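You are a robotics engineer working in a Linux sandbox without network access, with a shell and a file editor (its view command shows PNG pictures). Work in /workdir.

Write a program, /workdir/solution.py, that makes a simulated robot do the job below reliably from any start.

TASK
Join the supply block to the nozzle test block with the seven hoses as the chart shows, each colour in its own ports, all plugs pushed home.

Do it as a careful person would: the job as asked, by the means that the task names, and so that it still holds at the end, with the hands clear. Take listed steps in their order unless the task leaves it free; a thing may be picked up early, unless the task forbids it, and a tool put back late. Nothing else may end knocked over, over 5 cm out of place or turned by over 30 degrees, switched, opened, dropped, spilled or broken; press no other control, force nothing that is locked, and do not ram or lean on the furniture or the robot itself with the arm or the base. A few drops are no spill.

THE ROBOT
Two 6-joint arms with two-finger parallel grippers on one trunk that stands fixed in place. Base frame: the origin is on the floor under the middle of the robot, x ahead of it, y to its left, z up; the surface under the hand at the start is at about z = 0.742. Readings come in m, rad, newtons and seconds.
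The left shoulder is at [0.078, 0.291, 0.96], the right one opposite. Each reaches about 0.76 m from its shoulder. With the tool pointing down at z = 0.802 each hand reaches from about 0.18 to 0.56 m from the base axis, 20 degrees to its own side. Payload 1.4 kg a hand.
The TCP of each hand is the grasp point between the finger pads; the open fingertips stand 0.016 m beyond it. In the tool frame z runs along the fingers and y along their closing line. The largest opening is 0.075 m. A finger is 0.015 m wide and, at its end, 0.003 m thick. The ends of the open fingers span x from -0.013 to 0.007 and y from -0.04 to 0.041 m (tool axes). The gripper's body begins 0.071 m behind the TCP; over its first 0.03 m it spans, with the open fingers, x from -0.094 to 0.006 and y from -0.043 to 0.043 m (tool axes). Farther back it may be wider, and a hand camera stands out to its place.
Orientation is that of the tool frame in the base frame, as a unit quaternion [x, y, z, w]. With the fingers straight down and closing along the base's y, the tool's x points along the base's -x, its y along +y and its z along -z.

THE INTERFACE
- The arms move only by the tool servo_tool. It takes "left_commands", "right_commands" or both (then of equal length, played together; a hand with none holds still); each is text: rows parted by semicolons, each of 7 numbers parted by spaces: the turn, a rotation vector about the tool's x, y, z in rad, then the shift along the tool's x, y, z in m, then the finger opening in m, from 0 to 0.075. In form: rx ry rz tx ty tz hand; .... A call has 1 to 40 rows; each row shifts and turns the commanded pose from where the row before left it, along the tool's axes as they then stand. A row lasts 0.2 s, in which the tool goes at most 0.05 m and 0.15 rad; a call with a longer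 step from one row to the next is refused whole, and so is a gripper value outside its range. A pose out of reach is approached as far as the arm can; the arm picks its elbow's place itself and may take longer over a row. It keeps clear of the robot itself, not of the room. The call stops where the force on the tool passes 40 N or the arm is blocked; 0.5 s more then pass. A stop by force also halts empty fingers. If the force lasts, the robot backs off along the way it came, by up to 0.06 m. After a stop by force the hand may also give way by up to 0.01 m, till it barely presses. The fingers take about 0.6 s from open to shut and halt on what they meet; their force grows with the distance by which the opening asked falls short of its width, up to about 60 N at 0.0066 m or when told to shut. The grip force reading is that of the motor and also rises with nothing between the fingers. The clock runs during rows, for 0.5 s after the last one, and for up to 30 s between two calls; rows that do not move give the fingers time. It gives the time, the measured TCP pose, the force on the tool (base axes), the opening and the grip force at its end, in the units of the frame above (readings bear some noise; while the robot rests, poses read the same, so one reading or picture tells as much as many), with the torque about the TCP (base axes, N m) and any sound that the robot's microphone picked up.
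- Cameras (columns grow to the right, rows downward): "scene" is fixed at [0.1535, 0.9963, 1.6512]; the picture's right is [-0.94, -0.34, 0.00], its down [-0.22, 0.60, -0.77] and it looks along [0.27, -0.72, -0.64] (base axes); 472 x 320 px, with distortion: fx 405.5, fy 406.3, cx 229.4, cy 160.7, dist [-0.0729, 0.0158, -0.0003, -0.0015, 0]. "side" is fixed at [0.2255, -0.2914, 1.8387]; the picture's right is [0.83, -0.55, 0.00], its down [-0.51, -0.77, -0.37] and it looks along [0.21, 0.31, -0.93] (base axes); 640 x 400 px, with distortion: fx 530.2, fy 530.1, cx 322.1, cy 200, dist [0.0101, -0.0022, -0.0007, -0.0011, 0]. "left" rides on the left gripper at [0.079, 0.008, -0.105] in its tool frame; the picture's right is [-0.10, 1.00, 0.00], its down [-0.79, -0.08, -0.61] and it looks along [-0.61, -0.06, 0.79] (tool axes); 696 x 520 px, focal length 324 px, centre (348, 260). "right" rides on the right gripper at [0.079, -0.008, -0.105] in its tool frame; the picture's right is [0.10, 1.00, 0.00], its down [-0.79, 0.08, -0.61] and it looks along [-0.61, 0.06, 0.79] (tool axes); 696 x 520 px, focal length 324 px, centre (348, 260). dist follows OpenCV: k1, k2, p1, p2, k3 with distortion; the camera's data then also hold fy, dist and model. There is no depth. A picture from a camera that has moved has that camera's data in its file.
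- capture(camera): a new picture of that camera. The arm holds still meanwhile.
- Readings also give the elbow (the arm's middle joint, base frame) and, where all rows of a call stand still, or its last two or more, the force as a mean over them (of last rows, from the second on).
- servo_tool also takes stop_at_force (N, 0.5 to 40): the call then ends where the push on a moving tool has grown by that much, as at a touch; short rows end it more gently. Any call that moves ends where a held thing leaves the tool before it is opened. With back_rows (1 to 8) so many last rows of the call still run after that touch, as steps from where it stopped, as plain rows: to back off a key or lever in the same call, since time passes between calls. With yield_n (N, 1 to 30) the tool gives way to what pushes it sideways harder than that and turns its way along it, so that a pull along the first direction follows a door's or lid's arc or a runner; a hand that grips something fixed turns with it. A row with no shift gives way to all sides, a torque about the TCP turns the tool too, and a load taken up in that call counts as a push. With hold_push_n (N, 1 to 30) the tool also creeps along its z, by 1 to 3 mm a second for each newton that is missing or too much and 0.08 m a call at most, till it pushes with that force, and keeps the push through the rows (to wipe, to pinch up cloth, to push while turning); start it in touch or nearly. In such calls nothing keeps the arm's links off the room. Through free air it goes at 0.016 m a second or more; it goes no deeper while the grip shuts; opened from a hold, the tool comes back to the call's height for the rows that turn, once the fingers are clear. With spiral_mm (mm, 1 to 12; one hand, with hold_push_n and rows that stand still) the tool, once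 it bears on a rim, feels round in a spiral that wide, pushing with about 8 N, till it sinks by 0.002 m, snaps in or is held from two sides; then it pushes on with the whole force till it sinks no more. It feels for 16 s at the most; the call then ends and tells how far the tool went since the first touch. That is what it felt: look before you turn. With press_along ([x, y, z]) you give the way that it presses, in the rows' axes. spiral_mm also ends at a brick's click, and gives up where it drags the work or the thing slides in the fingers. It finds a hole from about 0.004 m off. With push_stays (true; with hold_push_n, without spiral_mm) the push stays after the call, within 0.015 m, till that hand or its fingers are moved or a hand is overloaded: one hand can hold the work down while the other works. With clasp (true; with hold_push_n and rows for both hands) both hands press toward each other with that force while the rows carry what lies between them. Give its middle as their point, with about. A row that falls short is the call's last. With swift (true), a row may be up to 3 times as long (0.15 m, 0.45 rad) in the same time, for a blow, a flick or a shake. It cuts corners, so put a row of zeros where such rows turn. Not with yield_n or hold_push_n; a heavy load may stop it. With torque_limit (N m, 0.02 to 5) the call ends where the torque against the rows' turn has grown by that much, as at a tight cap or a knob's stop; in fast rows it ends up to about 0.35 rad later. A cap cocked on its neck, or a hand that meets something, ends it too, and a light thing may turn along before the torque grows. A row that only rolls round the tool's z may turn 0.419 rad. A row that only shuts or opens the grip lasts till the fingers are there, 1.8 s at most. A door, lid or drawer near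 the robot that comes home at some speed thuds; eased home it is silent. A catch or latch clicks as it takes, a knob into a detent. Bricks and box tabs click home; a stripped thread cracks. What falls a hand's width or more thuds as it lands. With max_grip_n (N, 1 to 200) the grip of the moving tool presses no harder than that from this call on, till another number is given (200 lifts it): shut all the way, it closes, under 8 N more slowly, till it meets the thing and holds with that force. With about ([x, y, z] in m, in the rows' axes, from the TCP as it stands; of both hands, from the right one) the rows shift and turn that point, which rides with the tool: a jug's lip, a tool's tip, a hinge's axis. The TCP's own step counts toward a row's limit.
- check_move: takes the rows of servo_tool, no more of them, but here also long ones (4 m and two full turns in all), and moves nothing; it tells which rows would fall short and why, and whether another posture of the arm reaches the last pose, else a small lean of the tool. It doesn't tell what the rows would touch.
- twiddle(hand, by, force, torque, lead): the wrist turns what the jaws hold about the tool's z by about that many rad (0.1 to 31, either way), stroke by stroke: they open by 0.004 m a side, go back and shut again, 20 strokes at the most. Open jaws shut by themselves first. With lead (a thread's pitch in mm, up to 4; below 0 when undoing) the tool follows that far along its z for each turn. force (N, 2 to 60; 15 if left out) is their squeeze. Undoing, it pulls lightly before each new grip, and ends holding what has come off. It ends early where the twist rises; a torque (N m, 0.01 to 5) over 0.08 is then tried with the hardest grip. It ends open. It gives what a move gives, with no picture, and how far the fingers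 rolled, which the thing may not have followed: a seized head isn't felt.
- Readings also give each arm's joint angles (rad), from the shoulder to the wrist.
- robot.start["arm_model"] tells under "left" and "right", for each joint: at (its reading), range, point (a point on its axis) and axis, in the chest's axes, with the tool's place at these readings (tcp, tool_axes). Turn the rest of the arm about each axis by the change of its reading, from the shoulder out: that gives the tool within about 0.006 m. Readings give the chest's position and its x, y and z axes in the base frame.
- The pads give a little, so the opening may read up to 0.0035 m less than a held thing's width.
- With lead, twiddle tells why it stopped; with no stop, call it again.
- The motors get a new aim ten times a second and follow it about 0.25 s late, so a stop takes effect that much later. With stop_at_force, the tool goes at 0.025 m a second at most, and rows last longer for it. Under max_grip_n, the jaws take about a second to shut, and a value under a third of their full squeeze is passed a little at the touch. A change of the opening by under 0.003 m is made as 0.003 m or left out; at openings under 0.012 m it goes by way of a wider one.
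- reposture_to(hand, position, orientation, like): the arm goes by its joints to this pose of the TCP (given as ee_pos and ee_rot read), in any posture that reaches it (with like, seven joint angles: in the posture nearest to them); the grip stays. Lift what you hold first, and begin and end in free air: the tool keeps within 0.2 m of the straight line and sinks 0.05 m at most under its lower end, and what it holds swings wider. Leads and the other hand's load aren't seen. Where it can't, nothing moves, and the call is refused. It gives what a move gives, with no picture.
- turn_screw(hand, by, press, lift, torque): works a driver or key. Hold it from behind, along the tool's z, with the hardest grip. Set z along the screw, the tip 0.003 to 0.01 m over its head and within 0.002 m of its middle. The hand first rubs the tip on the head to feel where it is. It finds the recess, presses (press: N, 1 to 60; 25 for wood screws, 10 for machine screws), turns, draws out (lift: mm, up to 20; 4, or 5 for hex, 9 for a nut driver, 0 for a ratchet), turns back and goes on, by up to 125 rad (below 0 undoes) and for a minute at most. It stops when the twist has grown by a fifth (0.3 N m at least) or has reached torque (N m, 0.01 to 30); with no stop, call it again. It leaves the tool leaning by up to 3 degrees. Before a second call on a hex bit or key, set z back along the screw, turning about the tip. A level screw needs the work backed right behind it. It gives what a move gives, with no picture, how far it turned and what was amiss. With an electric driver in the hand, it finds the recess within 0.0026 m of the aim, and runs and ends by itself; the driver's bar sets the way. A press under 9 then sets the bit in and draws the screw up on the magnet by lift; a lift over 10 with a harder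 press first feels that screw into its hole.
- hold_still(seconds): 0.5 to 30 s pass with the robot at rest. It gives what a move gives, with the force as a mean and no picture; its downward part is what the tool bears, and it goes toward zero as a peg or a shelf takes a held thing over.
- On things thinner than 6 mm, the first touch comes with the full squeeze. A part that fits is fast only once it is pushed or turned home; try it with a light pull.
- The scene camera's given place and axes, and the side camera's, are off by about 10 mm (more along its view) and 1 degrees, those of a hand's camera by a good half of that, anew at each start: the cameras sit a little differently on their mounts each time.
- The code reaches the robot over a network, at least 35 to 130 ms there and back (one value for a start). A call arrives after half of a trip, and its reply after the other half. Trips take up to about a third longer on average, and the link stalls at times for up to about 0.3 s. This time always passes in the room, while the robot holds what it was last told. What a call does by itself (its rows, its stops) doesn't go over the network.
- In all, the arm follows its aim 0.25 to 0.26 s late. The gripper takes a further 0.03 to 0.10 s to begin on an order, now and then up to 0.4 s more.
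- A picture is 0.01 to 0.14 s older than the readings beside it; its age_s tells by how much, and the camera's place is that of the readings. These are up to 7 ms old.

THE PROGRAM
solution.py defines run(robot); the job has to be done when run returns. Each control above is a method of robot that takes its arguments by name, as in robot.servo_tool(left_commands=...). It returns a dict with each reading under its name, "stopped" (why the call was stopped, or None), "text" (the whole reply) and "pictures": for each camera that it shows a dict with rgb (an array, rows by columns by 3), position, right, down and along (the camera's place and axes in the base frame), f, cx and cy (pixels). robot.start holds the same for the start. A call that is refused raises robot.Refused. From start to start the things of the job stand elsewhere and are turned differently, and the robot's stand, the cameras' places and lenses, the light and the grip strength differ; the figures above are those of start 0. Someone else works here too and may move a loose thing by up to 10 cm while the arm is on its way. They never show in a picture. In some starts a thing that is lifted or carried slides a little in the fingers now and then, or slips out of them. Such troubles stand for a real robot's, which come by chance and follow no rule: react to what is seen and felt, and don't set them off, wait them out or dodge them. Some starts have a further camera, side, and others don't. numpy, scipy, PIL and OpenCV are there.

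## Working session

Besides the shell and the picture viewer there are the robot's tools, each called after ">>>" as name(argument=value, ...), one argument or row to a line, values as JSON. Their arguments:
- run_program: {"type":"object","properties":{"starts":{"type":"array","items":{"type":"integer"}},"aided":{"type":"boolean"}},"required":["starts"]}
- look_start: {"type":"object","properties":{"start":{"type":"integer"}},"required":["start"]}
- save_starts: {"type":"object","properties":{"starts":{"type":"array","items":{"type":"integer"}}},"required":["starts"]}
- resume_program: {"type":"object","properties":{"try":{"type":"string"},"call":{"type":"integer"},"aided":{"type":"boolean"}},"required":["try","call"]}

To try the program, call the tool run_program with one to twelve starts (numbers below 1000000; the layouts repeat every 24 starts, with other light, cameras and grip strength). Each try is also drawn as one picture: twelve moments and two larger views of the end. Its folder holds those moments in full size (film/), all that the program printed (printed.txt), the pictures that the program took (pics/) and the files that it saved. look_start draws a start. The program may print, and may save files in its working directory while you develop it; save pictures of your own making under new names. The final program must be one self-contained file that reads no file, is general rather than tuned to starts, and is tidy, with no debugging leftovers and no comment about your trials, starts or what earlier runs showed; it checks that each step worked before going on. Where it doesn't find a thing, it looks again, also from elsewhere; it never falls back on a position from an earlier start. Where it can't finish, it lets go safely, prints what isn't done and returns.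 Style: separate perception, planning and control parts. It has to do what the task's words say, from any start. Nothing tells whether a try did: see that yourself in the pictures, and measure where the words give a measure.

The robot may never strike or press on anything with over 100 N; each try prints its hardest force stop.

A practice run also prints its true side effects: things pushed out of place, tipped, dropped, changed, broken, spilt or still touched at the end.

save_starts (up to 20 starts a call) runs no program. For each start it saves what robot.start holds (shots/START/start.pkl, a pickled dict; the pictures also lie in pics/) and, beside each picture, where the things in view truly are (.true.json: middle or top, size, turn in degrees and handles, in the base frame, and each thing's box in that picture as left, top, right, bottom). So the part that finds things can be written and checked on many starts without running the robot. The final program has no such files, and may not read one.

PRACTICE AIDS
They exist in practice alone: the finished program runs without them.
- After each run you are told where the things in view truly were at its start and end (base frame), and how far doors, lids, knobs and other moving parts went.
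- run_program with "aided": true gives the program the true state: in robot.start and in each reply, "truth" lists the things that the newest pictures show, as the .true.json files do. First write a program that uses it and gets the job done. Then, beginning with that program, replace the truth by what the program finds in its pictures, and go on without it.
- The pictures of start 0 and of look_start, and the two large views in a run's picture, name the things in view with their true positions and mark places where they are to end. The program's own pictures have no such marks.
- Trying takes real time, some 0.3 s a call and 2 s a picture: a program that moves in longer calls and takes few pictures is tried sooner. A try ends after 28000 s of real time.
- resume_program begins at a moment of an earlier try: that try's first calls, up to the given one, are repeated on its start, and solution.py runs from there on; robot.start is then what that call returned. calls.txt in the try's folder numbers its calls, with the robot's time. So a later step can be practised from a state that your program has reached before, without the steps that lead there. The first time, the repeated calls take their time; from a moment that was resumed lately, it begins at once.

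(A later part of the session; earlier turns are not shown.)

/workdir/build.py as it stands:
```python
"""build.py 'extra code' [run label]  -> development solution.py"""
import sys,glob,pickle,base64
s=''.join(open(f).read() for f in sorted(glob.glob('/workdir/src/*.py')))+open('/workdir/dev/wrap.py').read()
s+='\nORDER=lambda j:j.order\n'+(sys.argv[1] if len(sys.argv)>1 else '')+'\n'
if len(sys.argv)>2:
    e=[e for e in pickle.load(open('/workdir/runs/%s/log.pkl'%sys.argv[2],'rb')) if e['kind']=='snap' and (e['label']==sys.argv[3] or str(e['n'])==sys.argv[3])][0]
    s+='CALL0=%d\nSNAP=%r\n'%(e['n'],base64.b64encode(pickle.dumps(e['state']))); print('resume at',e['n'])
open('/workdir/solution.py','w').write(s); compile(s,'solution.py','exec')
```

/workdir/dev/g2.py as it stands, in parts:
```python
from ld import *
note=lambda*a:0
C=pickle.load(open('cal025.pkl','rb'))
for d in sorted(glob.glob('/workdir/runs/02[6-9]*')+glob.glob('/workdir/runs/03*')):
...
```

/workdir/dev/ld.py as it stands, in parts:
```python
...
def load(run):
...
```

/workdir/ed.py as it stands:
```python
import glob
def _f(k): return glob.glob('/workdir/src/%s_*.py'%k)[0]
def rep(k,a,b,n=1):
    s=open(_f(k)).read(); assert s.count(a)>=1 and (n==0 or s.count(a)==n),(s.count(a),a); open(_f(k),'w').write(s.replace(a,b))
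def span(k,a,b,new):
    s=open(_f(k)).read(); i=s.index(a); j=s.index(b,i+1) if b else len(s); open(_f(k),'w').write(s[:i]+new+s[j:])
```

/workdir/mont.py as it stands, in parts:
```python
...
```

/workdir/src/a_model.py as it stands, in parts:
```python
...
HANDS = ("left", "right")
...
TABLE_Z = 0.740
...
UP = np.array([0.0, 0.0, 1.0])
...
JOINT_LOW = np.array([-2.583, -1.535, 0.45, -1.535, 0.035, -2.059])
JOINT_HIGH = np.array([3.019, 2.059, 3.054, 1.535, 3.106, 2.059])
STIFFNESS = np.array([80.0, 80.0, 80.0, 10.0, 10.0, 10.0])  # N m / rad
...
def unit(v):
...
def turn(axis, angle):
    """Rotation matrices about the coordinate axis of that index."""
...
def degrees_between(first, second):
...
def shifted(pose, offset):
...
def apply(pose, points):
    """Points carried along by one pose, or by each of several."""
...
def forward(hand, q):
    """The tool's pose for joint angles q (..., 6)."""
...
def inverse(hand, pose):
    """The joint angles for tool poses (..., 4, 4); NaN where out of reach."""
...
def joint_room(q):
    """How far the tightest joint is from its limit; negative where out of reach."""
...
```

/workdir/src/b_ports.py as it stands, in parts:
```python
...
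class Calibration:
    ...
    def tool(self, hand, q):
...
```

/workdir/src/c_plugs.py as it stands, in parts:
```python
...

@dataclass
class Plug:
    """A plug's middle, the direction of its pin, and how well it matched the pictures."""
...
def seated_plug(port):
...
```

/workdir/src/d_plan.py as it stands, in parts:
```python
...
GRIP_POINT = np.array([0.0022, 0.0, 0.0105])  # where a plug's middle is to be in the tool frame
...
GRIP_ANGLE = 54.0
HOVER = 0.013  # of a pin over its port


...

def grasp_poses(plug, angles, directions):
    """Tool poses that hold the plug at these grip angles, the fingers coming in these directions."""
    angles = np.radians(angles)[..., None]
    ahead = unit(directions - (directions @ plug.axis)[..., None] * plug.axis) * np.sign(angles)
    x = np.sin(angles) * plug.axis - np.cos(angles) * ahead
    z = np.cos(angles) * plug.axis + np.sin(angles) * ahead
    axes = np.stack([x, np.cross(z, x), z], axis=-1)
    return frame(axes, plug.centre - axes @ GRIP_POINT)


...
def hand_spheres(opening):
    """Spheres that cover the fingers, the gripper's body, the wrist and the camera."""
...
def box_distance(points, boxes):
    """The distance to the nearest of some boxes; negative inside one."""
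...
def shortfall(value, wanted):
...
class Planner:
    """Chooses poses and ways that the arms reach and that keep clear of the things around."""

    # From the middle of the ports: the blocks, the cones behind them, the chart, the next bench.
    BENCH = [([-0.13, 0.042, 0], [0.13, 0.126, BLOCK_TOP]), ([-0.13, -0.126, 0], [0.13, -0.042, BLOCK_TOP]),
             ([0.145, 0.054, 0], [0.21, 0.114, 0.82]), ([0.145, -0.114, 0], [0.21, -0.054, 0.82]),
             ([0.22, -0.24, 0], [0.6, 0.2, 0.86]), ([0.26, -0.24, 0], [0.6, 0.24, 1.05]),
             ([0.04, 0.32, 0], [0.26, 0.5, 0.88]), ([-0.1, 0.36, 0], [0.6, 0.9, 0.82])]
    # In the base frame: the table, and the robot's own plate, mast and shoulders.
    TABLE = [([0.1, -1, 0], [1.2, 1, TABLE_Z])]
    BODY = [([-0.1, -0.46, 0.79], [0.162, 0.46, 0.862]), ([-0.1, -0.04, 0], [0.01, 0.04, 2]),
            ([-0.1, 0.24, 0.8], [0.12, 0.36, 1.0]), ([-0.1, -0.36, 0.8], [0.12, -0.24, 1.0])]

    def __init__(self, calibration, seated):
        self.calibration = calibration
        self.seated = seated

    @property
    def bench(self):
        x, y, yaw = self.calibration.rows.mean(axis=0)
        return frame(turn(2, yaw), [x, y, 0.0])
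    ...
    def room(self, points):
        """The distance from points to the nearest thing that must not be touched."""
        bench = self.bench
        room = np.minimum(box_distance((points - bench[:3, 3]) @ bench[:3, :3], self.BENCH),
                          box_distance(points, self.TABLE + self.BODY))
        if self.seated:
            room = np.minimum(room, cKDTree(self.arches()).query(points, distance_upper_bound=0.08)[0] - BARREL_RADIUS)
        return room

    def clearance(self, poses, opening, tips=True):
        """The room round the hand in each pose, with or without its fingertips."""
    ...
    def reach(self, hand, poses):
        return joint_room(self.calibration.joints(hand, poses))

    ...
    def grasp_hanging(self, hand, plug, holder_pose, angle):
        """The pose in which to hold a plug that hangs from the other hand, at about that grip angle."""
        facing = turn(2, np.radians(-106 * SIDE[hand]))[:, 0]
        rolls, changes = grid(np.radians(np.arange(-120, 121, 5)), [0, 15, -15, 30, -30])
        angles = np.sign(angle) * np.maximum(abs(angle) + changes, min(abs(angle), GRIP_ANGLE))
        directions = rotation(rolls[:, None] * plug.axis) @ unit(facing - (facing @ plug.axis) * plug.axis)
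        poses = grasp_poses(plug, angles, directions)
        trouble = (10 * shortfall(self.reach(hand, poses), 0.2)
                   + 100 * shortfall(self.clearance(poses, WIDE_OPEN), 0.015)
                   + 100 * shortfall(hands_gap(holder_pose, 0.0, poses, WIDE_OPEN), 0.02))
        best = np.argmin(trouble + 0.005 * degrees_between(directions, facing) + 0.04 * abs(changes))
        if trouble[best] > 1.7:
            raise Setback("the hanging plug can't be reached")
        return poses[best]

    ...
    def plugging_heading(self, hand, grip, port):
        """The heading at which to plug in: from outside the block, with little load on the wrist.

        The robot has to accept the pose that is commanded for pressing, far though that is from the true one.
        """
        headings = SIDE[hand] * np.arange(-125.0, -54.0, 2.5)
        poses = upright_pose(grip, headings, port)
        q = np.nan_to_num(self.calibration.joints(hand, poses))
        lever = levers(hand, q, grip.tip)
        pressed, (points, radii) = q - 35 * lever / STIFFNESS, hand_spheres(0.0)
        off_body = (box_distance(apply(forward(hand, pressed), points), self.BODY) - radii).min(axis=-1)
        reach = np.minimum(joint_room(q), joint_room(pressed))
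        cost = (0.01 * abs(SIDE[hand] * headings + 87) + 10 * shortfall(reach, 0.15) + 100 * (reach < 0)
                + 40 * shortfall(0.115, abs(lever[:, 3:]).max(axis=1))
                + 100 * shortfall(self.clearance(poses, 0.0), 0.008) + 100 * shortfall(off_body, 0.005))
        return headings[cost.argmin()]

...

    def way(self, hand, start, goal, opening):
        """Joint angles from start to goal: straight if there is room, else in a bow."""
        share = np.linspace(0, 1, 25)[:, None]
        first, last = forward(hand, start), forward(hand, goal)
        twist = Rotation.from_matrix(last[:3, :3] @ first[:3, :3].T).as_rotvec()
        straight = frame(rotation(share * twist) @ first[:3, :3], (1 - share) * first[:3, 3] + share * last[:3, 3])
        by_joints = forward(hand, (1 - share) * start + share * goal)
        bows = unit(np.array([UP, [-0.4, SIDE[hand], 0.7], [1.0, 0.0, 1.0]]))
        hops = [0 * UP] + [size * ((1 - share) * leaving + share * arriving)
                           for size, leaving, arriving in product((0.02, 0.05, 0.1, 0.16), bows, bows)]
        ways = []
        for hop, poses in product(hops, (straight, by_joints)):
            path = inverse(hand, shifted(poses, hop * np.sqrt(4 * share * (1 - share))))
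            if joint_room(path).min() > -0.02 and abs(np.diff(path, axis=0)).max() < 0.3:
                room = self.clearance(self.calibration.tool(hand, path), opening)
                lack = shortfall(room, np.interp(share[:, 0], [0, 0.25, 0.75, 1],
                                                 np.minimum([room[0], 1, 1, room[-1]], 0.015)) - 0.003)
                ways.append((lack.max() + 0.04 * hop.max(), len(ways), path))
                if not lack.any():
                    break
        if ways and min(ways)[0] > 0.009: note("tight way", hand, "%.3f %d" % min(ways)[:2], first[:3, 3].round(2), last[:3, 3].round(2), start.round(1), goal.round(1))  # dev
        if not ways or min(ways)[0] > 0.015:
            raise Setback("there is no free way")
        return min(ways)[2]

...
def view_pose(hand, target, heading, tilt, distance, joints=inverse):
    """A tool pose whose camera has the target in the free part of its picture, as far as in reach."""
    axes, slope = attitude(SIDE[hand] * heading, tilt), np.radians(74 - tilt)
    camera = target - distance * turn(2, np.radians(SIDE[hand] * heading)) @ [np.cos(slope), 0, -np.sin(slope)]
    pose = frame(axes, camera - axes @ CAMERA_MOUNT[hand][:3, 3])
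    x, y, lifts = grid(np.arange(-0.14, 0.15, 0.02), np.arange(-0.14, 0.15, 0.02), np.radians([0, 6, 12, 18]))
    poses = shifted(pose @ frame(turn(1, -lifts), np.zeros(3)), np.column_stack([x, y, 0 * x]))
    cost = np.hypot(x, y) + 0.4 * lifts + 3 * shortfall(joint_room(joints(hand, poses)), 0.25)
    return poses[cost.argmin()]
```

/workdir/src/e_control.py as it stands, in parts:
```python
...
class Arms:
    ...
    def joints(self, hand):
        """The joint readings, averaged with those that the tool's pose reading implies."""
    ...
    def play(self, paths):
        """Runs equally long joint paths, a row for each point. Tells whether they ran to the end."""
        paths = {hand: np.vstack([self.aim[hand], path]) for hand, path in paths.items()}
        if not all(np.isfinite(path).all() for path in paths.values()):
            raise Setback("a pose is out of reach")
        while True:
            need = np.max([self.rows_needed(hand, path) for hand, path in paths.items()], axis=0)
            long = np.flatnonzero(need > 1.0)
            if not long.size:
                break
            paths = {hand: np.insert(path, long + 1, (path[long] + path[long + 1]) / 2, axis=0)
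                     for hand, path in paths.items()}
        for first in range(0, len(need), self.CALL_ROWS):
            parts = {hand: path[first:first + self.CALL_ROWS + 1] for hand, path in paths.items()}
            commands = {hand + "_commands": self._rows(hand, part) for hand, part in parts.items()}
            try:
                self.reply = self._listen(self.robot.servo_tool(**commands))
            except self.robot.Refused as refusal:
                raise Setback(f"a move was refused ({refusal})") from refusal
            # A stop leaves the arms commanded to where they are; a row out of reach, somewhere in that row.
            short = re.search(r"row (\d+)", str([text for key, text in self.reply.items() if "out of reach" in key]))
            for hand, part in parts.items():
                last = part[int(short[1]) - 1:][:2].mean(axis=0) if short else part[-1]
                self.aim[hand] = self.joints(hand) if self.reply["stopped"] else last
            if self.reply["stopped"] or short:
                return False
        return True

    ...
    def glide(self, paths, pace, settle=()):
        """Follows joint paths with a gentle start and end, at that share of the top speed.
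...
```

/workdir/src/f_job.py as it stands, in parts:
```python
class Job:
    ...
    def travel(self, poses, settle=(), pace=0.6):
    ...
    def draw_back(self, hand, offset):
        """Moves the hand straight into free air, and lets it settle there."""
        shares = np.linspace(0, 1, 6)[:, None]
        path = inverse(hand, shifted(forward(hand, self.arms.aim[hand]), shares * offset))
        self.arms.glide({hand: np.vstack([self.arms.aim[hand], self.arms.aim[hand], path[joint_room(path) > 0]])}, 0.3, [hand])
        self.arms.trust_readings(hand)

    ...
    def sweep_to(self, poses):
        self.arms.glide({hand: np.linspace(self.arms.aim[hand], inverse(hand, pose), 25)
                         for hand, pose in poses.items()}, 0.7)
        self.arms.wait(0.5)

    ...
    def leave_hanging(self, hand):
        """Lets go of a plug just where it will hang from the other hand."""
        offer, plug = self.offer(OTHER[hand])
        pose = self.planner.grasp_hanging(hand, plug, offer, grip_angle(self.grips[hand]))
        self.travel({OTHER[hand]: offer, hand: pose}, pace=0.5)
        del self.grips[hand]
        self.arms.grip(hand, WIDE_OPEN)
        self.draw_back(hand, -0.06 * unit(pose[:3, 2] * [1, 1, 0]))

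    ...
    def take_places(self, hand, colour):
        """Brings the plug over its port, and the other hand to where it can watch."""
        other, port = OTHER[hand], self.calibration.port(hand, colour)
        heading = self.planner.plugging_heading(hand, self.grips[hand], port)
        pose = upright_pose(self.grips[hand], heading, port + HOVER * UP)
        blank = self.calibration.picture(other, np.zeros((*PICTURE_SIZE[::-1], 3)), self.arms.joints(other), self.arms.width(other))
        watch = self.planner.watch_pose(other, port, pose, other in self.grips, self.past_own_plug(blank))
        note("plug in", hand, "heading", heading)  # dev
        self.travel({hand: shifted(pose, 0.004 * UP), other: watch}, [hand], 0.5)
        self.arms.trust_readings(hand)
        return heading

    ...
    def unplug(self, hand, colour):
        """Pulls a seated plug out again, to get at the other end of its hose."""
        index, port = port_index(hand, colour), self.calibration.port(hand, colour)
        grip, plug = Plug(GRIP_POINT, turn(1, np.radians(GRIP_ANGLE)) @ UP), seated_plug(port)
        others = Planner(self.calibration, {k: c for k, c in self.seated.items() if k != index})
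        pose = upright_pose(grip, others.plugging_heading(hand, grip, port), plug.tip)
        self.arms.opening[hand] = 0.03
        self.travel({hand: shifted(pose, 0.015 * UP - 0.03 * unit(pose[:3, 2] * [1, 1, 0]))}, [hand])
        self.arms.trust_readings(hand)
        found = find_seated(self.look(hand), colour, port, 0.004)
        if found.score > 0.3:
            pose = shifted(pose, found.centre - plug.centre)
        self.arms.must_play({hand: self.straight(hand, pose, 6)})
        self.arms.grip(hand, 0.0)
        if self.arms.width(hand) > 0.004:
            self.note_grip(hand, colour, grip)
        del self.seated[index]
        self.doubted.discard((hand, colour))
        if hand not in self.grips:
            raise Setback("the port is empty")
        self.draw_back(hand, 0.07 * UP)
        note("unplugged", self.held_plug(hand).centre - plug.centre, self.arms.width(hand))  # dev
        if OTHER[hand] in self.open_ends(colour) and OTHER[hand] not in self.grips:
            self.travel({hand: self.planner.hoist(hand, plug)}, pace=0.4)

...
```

View /workdir/v/a.png

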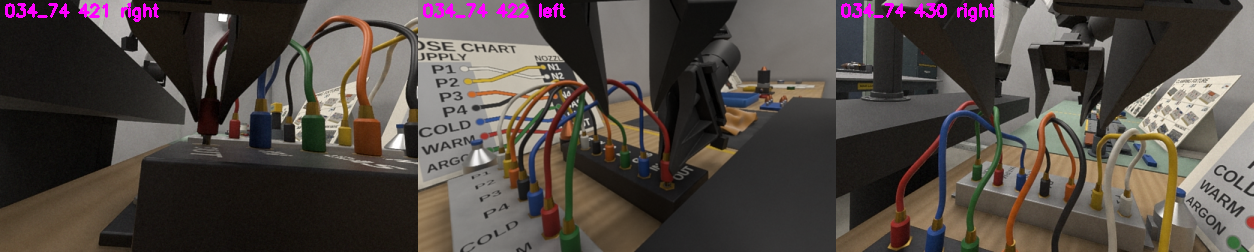

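```bash
cd /workdir/dev; export OMP_NUM_THREADS=1; cat > bd.py <<'E'
from ld import *
pts,rad=hand_spheres(0.03); ok=[]
for d in sorted(glob.glob('/workdir/runs/03[134]*')):
    for e in pickle.load(open(d+'/log.pkl','rb')):
        r=e.get('r',{})
        if e['kind']!='servo_tool': continue
        for h in HANDS:
            P=apply(forward(h,np.delete(r[h+'_joint angles'],2)),pts); g=box_distance(P,Planner.BODY)-rad; k=g.argmin()
            row=(round(g[k]*1000),d[-2:],e['n'],h[0],pts[k].round(3).tolist(),P[k].round(3).tolist())
            if "robot's body" in str([v for k,v in r.items() if k.startswith(h+' hand out')]):
                if d[-13:-9]!='/031' or 0: print('HIT',*row)
            else: ok.append(row)
for r in sorted(ok)[:40:4]: print(*r)
E
python3 bd.py | cut -c1-100 | tail -20
```

```text
HIT 8 74 64 l [0.008, 0.046, -0.068] [0.169, -0.12, 0.864]
HIT 10 74 235 l [0.086, 0.0, -0.114] [0.156, 0.026, 0.887]
HIT 2 77 342 r [0.086, 0.0, -0.114] [0.179, -0.049, 0.866]
HIT 3 77 344 r [0.086, 0.0, -0.114] [0.179, -0.049, 0.867]
HIT -2 83 9 l [0.086, 0.0, -0.114] [0.108, 0.297, 1.013]
HIT -2 83 10 l [0.086, 0.0, -0.114] [0.108, 0.298, 1.013]
HIT -2 83 20 l [0.086, 0.0, -0.114] [0.107, 0.298, 1.013]
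HIT -2 83 21 l [0.086, 0.0, -0.114] [0.107, 0.298, 1.013]
HIT 0 83 31 l [0.086, 0.0, -0.114] [0.11, 0.293, 1.015]
HIT -3 83 32 l [0.086, 0.0, -0.114] [0.107, 0.295, 1.012]
-9 50 499 r [0.086, 0.0, -0.114] [0.036, -0.11, 0.868]
-3 83 33 l [0.086, 0.0, -0.114] [0.107, 0.295, 1.012]
-1 59 9 l [0.086, 0.0, -0.114] [0.108, 0.296, 1.014]
0 50 719 l [0.086, 0.0, -0.114] [0.111, -0.225, 0.958]
5 50 530 r [0.086, 0.0, -0.114] [0.099, -0.22, 0.917]
6 70 341 r [0.086, 0.0, -0.114] [0.183, -0.304, 0.863]
8 50 455 r [0.086, 0.0, -0.114] [0.088, -0.217, 0.932]
8 50 674 r [0.086, 0.0, -0.114] [0.143, -0.28, 0.961]
8 50 698 r [0.086, 0.0, -0.114] [0.143, -0.295, 0.964]
9 70 342 r [0.086, 0.0, -0.114] [0.186, -0.298, 0.843]
```

```bash
cd /workdir; export OMP_NUM_THREADS=1; python3 - <<'E'
from ed import *
rep('d','''    # In the base frame: the table, and the robot's own plate, mast and shoulders.
    TABLE = [([0.1, -1, 0], [1.2, 1, TABLE_Z])]
    BODY = [([-0.1, -0.46, 0.79], [0.162, 0.46, 0.862]), ([-0.1, -0.04, 0], [0.01, 0.04, 2]),
            ([-0.1, 0.24, 0.8], [0.12, 0.36, 1.0]), ([-0.1, -0.36, 0.8], [0.12, -0.24, 1.0])]
''','')
rep('d','''HOVER = 0.013  # of a pin over its port
''','''GOOD_GRIP = Plug(GRIP_POINT, turn(1, np.radians(GRIP_ANGLE)) @ UP)
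HOVER = 0.013  # of a pin over its port
# Boxes in the base frame: the table, and the robot's own plate, mast and shoulders.
TABLE = [([0.1, -1, 0], [1.2, 1, TABLE_Z])]
BODY = [([-0.1, -0.46, 0.79], [0.162, 0.46, 0.862]), ([-0.1, -0.04, 0], [0.01, 0.04, 2]),
        ([-0.1, 0.24, 0.8], [0.12, 0.36, 1.0]), ([-0.1, -0.36, 0.8], [0.12, -0.24, 1.0])]
''')
rep('d','self.TABLE + self.BODY','TABLE + BODY')
rep('d','''@dataclass
class Grasp:''','''def off_body(hand, q):
    """The room between the back of the hand and the robot's body, as the robot reckons it."""
    points, radii = hand_spheres(0.0)
    back = (radii > 0) | (abs(points[:, 1]) > 0.04) & (abs(points[:, 0] + 0.044) > 0.04)
    return (box_distance(apply(forward(hand, np.nan_to_num(q)), points[back]), BODY) - radii[back]).min(axis=-1)


def freedom(hand, q):
    """How far a posture is from one that the robot refuses, in rad of its joints."""
    return np.minimum(joint_room(q), 12 * (off_body(hand, q) - 0.008))


@dataclass
class Grasp:''')
rep('d','return joint_room(self.calibration.joints(hand, poses))','return freedom(hand, self.calibration.joints(hand, poses))')
rep('d','joint_room(joints(hand, poses))','freedom(hand, joints(hand, poses))')
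rep('d','''        pressed, (points, radii) = q - 35 * lever / STIFFNESS, hand_spheres(0.0)
        off_body = (box_distance(apply(forward(hand, pressed), points), self.BODY) - radii).min(axis=-1)
''','''        pressed = q - 35 * lever / STIFFNESS
''')
rep('d','''+ 100 * shortfall(self.clearance(poses, 0.0), 0.008) + 100 * shortfall(off_body, 0.005))''','''+ 100 * shortfall(self.clearance(poses, 0.0), 0.008)
                + 100 * shortfall(off_body(hand, pressed), 0.005))''')
rep('d','''                room = self.clearance(self.calibration.tool(hand, path), opening)
''','''                room = self.room_along(hand, path, opening)
''')
rep('d','''    def way(self, hand''','''    def room_along(self, hand, path, opening):
        """The room round a hand along a joint path; shut fingers are taken to hold a plug."""
        poses = self.calibration.tool(hand, path)
        room = np.minimum(self.clearance(poses, opening), off_body(hand, path) - 0.005)
        if not opening:
            plug = apply(poses, [GOOD_GRIP.centre, GOOD_GRIP.tip])
            room = np.minimum(room, (self.room(plug) - [0.01, 0.005]).min(axis=1))
        return room

    def way(self, hand''')
rep('f','''        grip, plug = Plug(GRIP_POINT, turn(1, np.radians(GRIP_ANGLE)) @ UP), seated_plug(port)''','''        grip, plug = GOOD_GRIP, seated_plug(port)''')
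rep('f','''        self.arms.glide({hand: np.vstack([self.arms.aim[hand], self.arms.aim[hand], path[joint_room(path) > 0]])}, 0.3, [hand])
''','''        path = np.clip(path[joint_room(path) > -0.4], JOINT_LOW + 0.02, JOINT_HIGH - 0.02)
        self.arms.glide({hand: np.vstack([start, start, path])}, 0.3, [hand])
''')
rep('f','''        shares = np.linspace(0, 1, 6)[:, None]
        path = inverse(hand, shifted(forward(hand, self.arms.aim[hand]), shares * offset))
''','''        start = self.arms.aim[hand]
        path = inverse(hand, shifted(forward(hand, start), np.linspace(0, offset, 6)))
''')
rep('f','''        self.arms.glide({hand: np.linspace(self.arms.aim[hand], inverse(hand, pose), 25)
                         for hand, pose in poses.items()}, 0.7)
''','''        """Moves high over the table toward these poses; a picture from short of them is as good."""
        with suppress(Setback):
            self.arms.glide({hand: np.linspace(self.arms.aim[hand], inverse(hand, pose), 25)
                             for hand, pose in poses.items()}, 0.7)
''')
rep('f','''        self.travel({hand: shifted(pose, 0.004 * UP), other: watch}, [hand], 0.5)
''','''        self.travel({hand: shifted(pose, 0.04 * UP - 0.025 * facing(pose)), other: watch}, pace=0.5)
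        self.travel({hand: shifted(pose, 0.004 * UP)}, [hand], 0.3)
''')
rep('f','unit(pose[:3, 2] * [1, 1, 0])','facing(pose)',0)
rep('d','''def grasp_poses(''','''def facing(pose):
    """The level direction in which the fingers point."""
    return unit(pose[:3, 2] * [1, 1, 0])


def grasp_poses(''')
rep('d','facing = turn(2','inward = turn(2')
rep('d','unit(facing - (facing @ plug.axis) * plug.axis)','unit(inward - (inward @ plug.axis) * plug.axis)')
rep('d','best = np.argmin(trouble + 0.005 * degrees_between(directions, facing) + 0.04 * abs(changes))','best = np.argmin(trouble + 0.008 * degrees_between(directions, inward) + 0.028 * abs(changes) + 0.018 * changes)')
rep('e','''                last = part[int(short[1]) - 1:][:2].mean(axis=0) if short else part[-1]
                self.aim[hand] = self.joints(hand) if self.reply["stopped"] else last
            if self.reply["stopped"] or short:
''','''                ends = np.linspace(*part[int(short[1]) - 1:][:2], 21) if short else part[-1:]
                end = ends[np.linalg.norm(ends - self.joints(hand), axis=1).argmin()]
                self.aim[hand] = self.joints(hand) if self.reply["stopped"] else end
            if self.reply["stopped"] or (short and first + int(short[1]) < len(need)):
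''')
E
cd dev; python3 g2.py | awk '{m=0; for(i=3;i<=11;i+=2){split($i,a,"/"); if(a[1]>1.5)m=1} if(m)print}'; F='^Setback: \(the hanging\|the fingers\|a plug sl\|the plug\|the held\|the arm was\)'; (timeout 500 python3 -u mock.py 26,43,35,47,46,30 0.0 2>&1| head -16 | cut -c1-120 >/tmp/a) & (timeout 500 python3 -u mock.py 37,41,32,40 0.1 2>&1 | grep -v "$F" | head -16| cut -c1-120 >/tmp/b); wait; cat /tmp/a /tmp/b
```

```text
26 yel 0.1/57 whi 0.1/57 bla 2.0/60 ora 0.1/57 blu 1.8/78
28 yel 0.5/57 whi 1.1/80 bla 0.2/58 ora 0.4/58 blu 2.2/92
32 yel 0.1/57 whi 1.0/80 bla 0.1/57 ora 0.1/57 blu 2.5/102
37 yel 0.1/57 whi 0.1/57 bla 3.9/92 ora 0.1/57 blu 0.7/59
38 yel 0.1/57 whi 1.0/80 bla 1.8/57 ora 1.0/80 blu 0.4/57
41 yel 0.1/57 whi 0.1/57 bla 2.5/-73 ora 0.1/57 blu 0.1/57
42 yel 0.1/57 whi 0.1/57 bla 0.4/57 ora 0.1/57 blu 2.0/92
43 yel 0.1/57 whi 0.1/57 bla 2.1/-75 ora 0.2/58 blu 0.4/57
46 yel 0.1/57 whi 0.1/57 bla 1.8/57 ora 0.1/57 blu 0.2/57
Still running in the background as job /tmp/bash_jobs.1000/b38f2a99d25b (pid 8280).
```

```bash
cat /tmp/bash_jobs.1000/b38f2a99d25b/stdout | cut -c1-200 | head -60; echo ---; cat /tmp/bash_jobs.1000/b38f2a99d25b/stderr | head -20 | cut -c1-200; echo; cat /tmp/a | cut -c1-200 | head -30; cat /tmp/b | cut -c1-200 | head -30; cd /workdir; wc src/*.py build.py dev/*.py
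```

```text
26 yel 0.1/57 whi 0.1/57 bla 2.0/60 ora 0.1/57 blu 1.8/78
28 yel 0.5/57 whi 1.1/80 bla 0.2/58 ora 0.4/58 blu 2.2/92
32 yel 0.1/57 whi 1.0/80 bla 0.1/57 ora 0.1/57 blu 2.5/102
37 yel 0.1/57 whi 0.1/57 bla 3.9/92 ora 0.1/57 blu 0.7/59
38 yel 0.1/57 whi 1.0/80 bla 1.8/57 ora 1.0/80 blu 0.4/57
41 yel 0.1/57 whi 0.1/57 bla 2.5/-73 ora 0.1/57 blu 0.1/57
42 yel 0.1/57 whi 0.1/57 bla 0.4/57 ora 0.1/57 blu 2.0/92
43 yel 0.1/57 whi 0.1/57 bla 2.1/-75 ora 0.2/58 blu 0.4/57
46 yel 0.1/57 whi 0.1/57 bla 1.8/57 ora 0.1/57 blu 0.2/57
26 [ 0.36 -0.16] seated 14 t518 cpu 44
43 [ 0.41 -0.01] seated 14 t501 cpu 42
t476 held red watch cost 2.34 0.06 0.17 0.06 -110.0 31
35 [0.34 0.04] seated 14 t504 cpu 42
47 [ 0.41 -0.  ] seated 14 t496 cpu 45
46 [ 0.41 -0.11] seated 14 t501 cpu 41
30 [0.41 0.05] seated 14 t505 cpu 42
t22 setback best cost 22.02 left
t26 setback best cost 22.02 left
t26 setback gaps [0.01006735 0.00530397 0.00803176 0.00530397 0.00803176]
t202 hose black best cost 23.19 left
t508 held green watch cost 2.11 -0.1 0.09 0.1 -60.0 45
37 [ 0.42 -0.05] seated 14 t721 cpu 52
t236 setback best cost 23.33 left
t236 setback gaps [0.01352594 0.00630203 0.00630558 0.00630203 0.00630558]
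t241 setback best cost 23.33 left
t241 setback gaps [0.00798524 0.00587356 0.00630203 0.00587356 0.00630203]
t245 setback best cost 2.35 left
t484 hose blue best cost 30.42 right
t659 held orange watch cost 4.64 -0.06 -0.09 0.04 50.0 38
t692 held yellow watch cost 4.19 -0.02 -0.15 0.06 10.0 31
41 [ 0.41 -0.11] seated 14 t784 cpu 64
t178 hose white best cost 104.14 left
---

26 [ 0.36 -0.16] seated 14 t518 cpu 44
43 [ 0.41 -0.01] seated 14 t501 cpu 42
t476 held red watch cost 2.34 0.06 0.17 0.06 -110.0 31
35 [0.34 0.04] seated 14 t504 cpu 42
47 [ 0.41 -0.  ] seated 14 t496 cpu 45
46 [ 0.41 -0.11] seated 14 t501 cpu 41
30 [0.41 0.05] seated 14 t505 cpu 42
t22 setback best cost 22.02 left
t26 setback best cost 22.02 left
t26 setback gaps [0.01006735 0.00530397 0.00803176 0.00530397 0.00803176]
t202 hose black best cost 23.19 left
t508 held green watch cost 2.11 -0.1 0.09 0.1 -60.0 45
37 [ 0.42 -0.05] seated 14 t721 cpu 52
t236 setback best cost 23.33 left
t236 setback gaps [0.01352594 0.00630203 0.00630558 0.00630203 0.00630558]
t241 setback best cost 23.33 left
t241 setback gaps [0.00798524 0.00587356 0.00630203 0.00587356 0.00630203]
t245 setback best cost 2.35 left
t484 hose blue best cost 30.42 right
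t659 held orange watch cost 4.64 -0.06 -0.09 0.04 50.0 38
t692 held yellow watch cost 4.19 -0.02 -0.15 0.06 10.0 31
41 [ 0.41 -0.11] seated 14 t784 cpu 64
t178 hose white best cost 104.14 left
   194   1019   7473 src/a_model.py
   305   1714  14626 src/b_ports.py
   272   1689  13989 src/c_plugs.py
   348   2468  20132 src/d_plan.py
   119    589   5587 src/e_control.py
   498   2916  28002 src/f_job.py
     8     39    653 build.py
   111    371   5822 dev/base0.py
    13     52    698 dev/bd.py
    26     75   1627 dev/cm.py
    20     51   1453 dev/cm2.py
    16     39   1349 dev/cm3.py
     1     35    566 dev/cmd.py
     5     21    249 dev/cmdat.py
    14     44    947 dev/cov.py
    28     80   1280 dev/d1.py
     8     18    399 dev/d10.py
    24     59   1216 dev/d11.py
    42    140   2172 dev/d2.py
    51    158   2956 dev/d3.py
    56    151   3403 dev/d4.py
    18     48   1121 dev/d5.py
    14     41    608 dev/d6.py
    18     72   1396 dev/d7.py
    20     51   1099 dev/d8.py
    12     37    597 dev/d9.py
    19     36   1104 dev/e1.py
    16     32    916 dev/e10.py
    13     30    669 dev/e11.py
    24     62   1499 dev/e12.py
    17     48   1048 dev/e2.py
    13     27    643 dev/e3.py
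    18     44   1072 dev/e4.py
    15     42    812 dev/e5.py
    12     59    977 dev/e6.py
    14     36    633 dev/e7.py
    13     25    547 dev/e8.py
    26     77   1732 dev/e9.py
    22     96   1140 dev/ev.py
    14     41    785 dev/f1.py
    15     54    747 dev/f2.py
    27    101   1434 dev/f3.py
    18     34    870 dev/f4.py
     9     56    705 dev/fa.py
     8     34    468 dev/fv.py
    21     70   1140 dev/g2.py
     8     20    280 dev/h1.py
    23    111   1343 dev/hg.py
    18     84   1212 dev/k1.py
    23     80   1588 dev/k2.py
     4     26    303 dev/last.py
    15     86   1014 dev/lb.py
    25     77   1429 dev/ld.py
    54    246   3955 dev/mock.py
    18     37   1044 dev/o1.py
    21     45   1310 dev/o2.py
    16     32    912 dev/o3.py
    13     45    552 dev/oor.py
    12    121    786 dev/outl.py
    29    112   1455 dev/p1.py
    22     70   1139 dev/p2.py
    31    161   2099 dev/pb.py
    10     39    424 dev/pc.py
    21     73   1387 dev/pm.py
    22     73   1377 dev/pq.py
    20     76   1210 dev/pr.py
    12     50   1006 dev/pt.py
    40    138   2673 dev/pv.py
     7     30    495 dev/rd.py
    43    118   2583 dev/s1.py
    25    140   1627 dev/sm.py
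     9     73    720 dev/st.py
     7     17    451 dev/t.py
    10     23    679 dev/t0.py
     6     21    384 dev/t1.py
    11     55    650 dev/tz.py
     8     28    448 dev/vw.py
    11     36    674 dev/w1.py
    13     37    829 dev/w2.py
    54    250   3684 dev/wrap.py
    23     64   1269 dev/x.py
  3259  15675 181352 total
```

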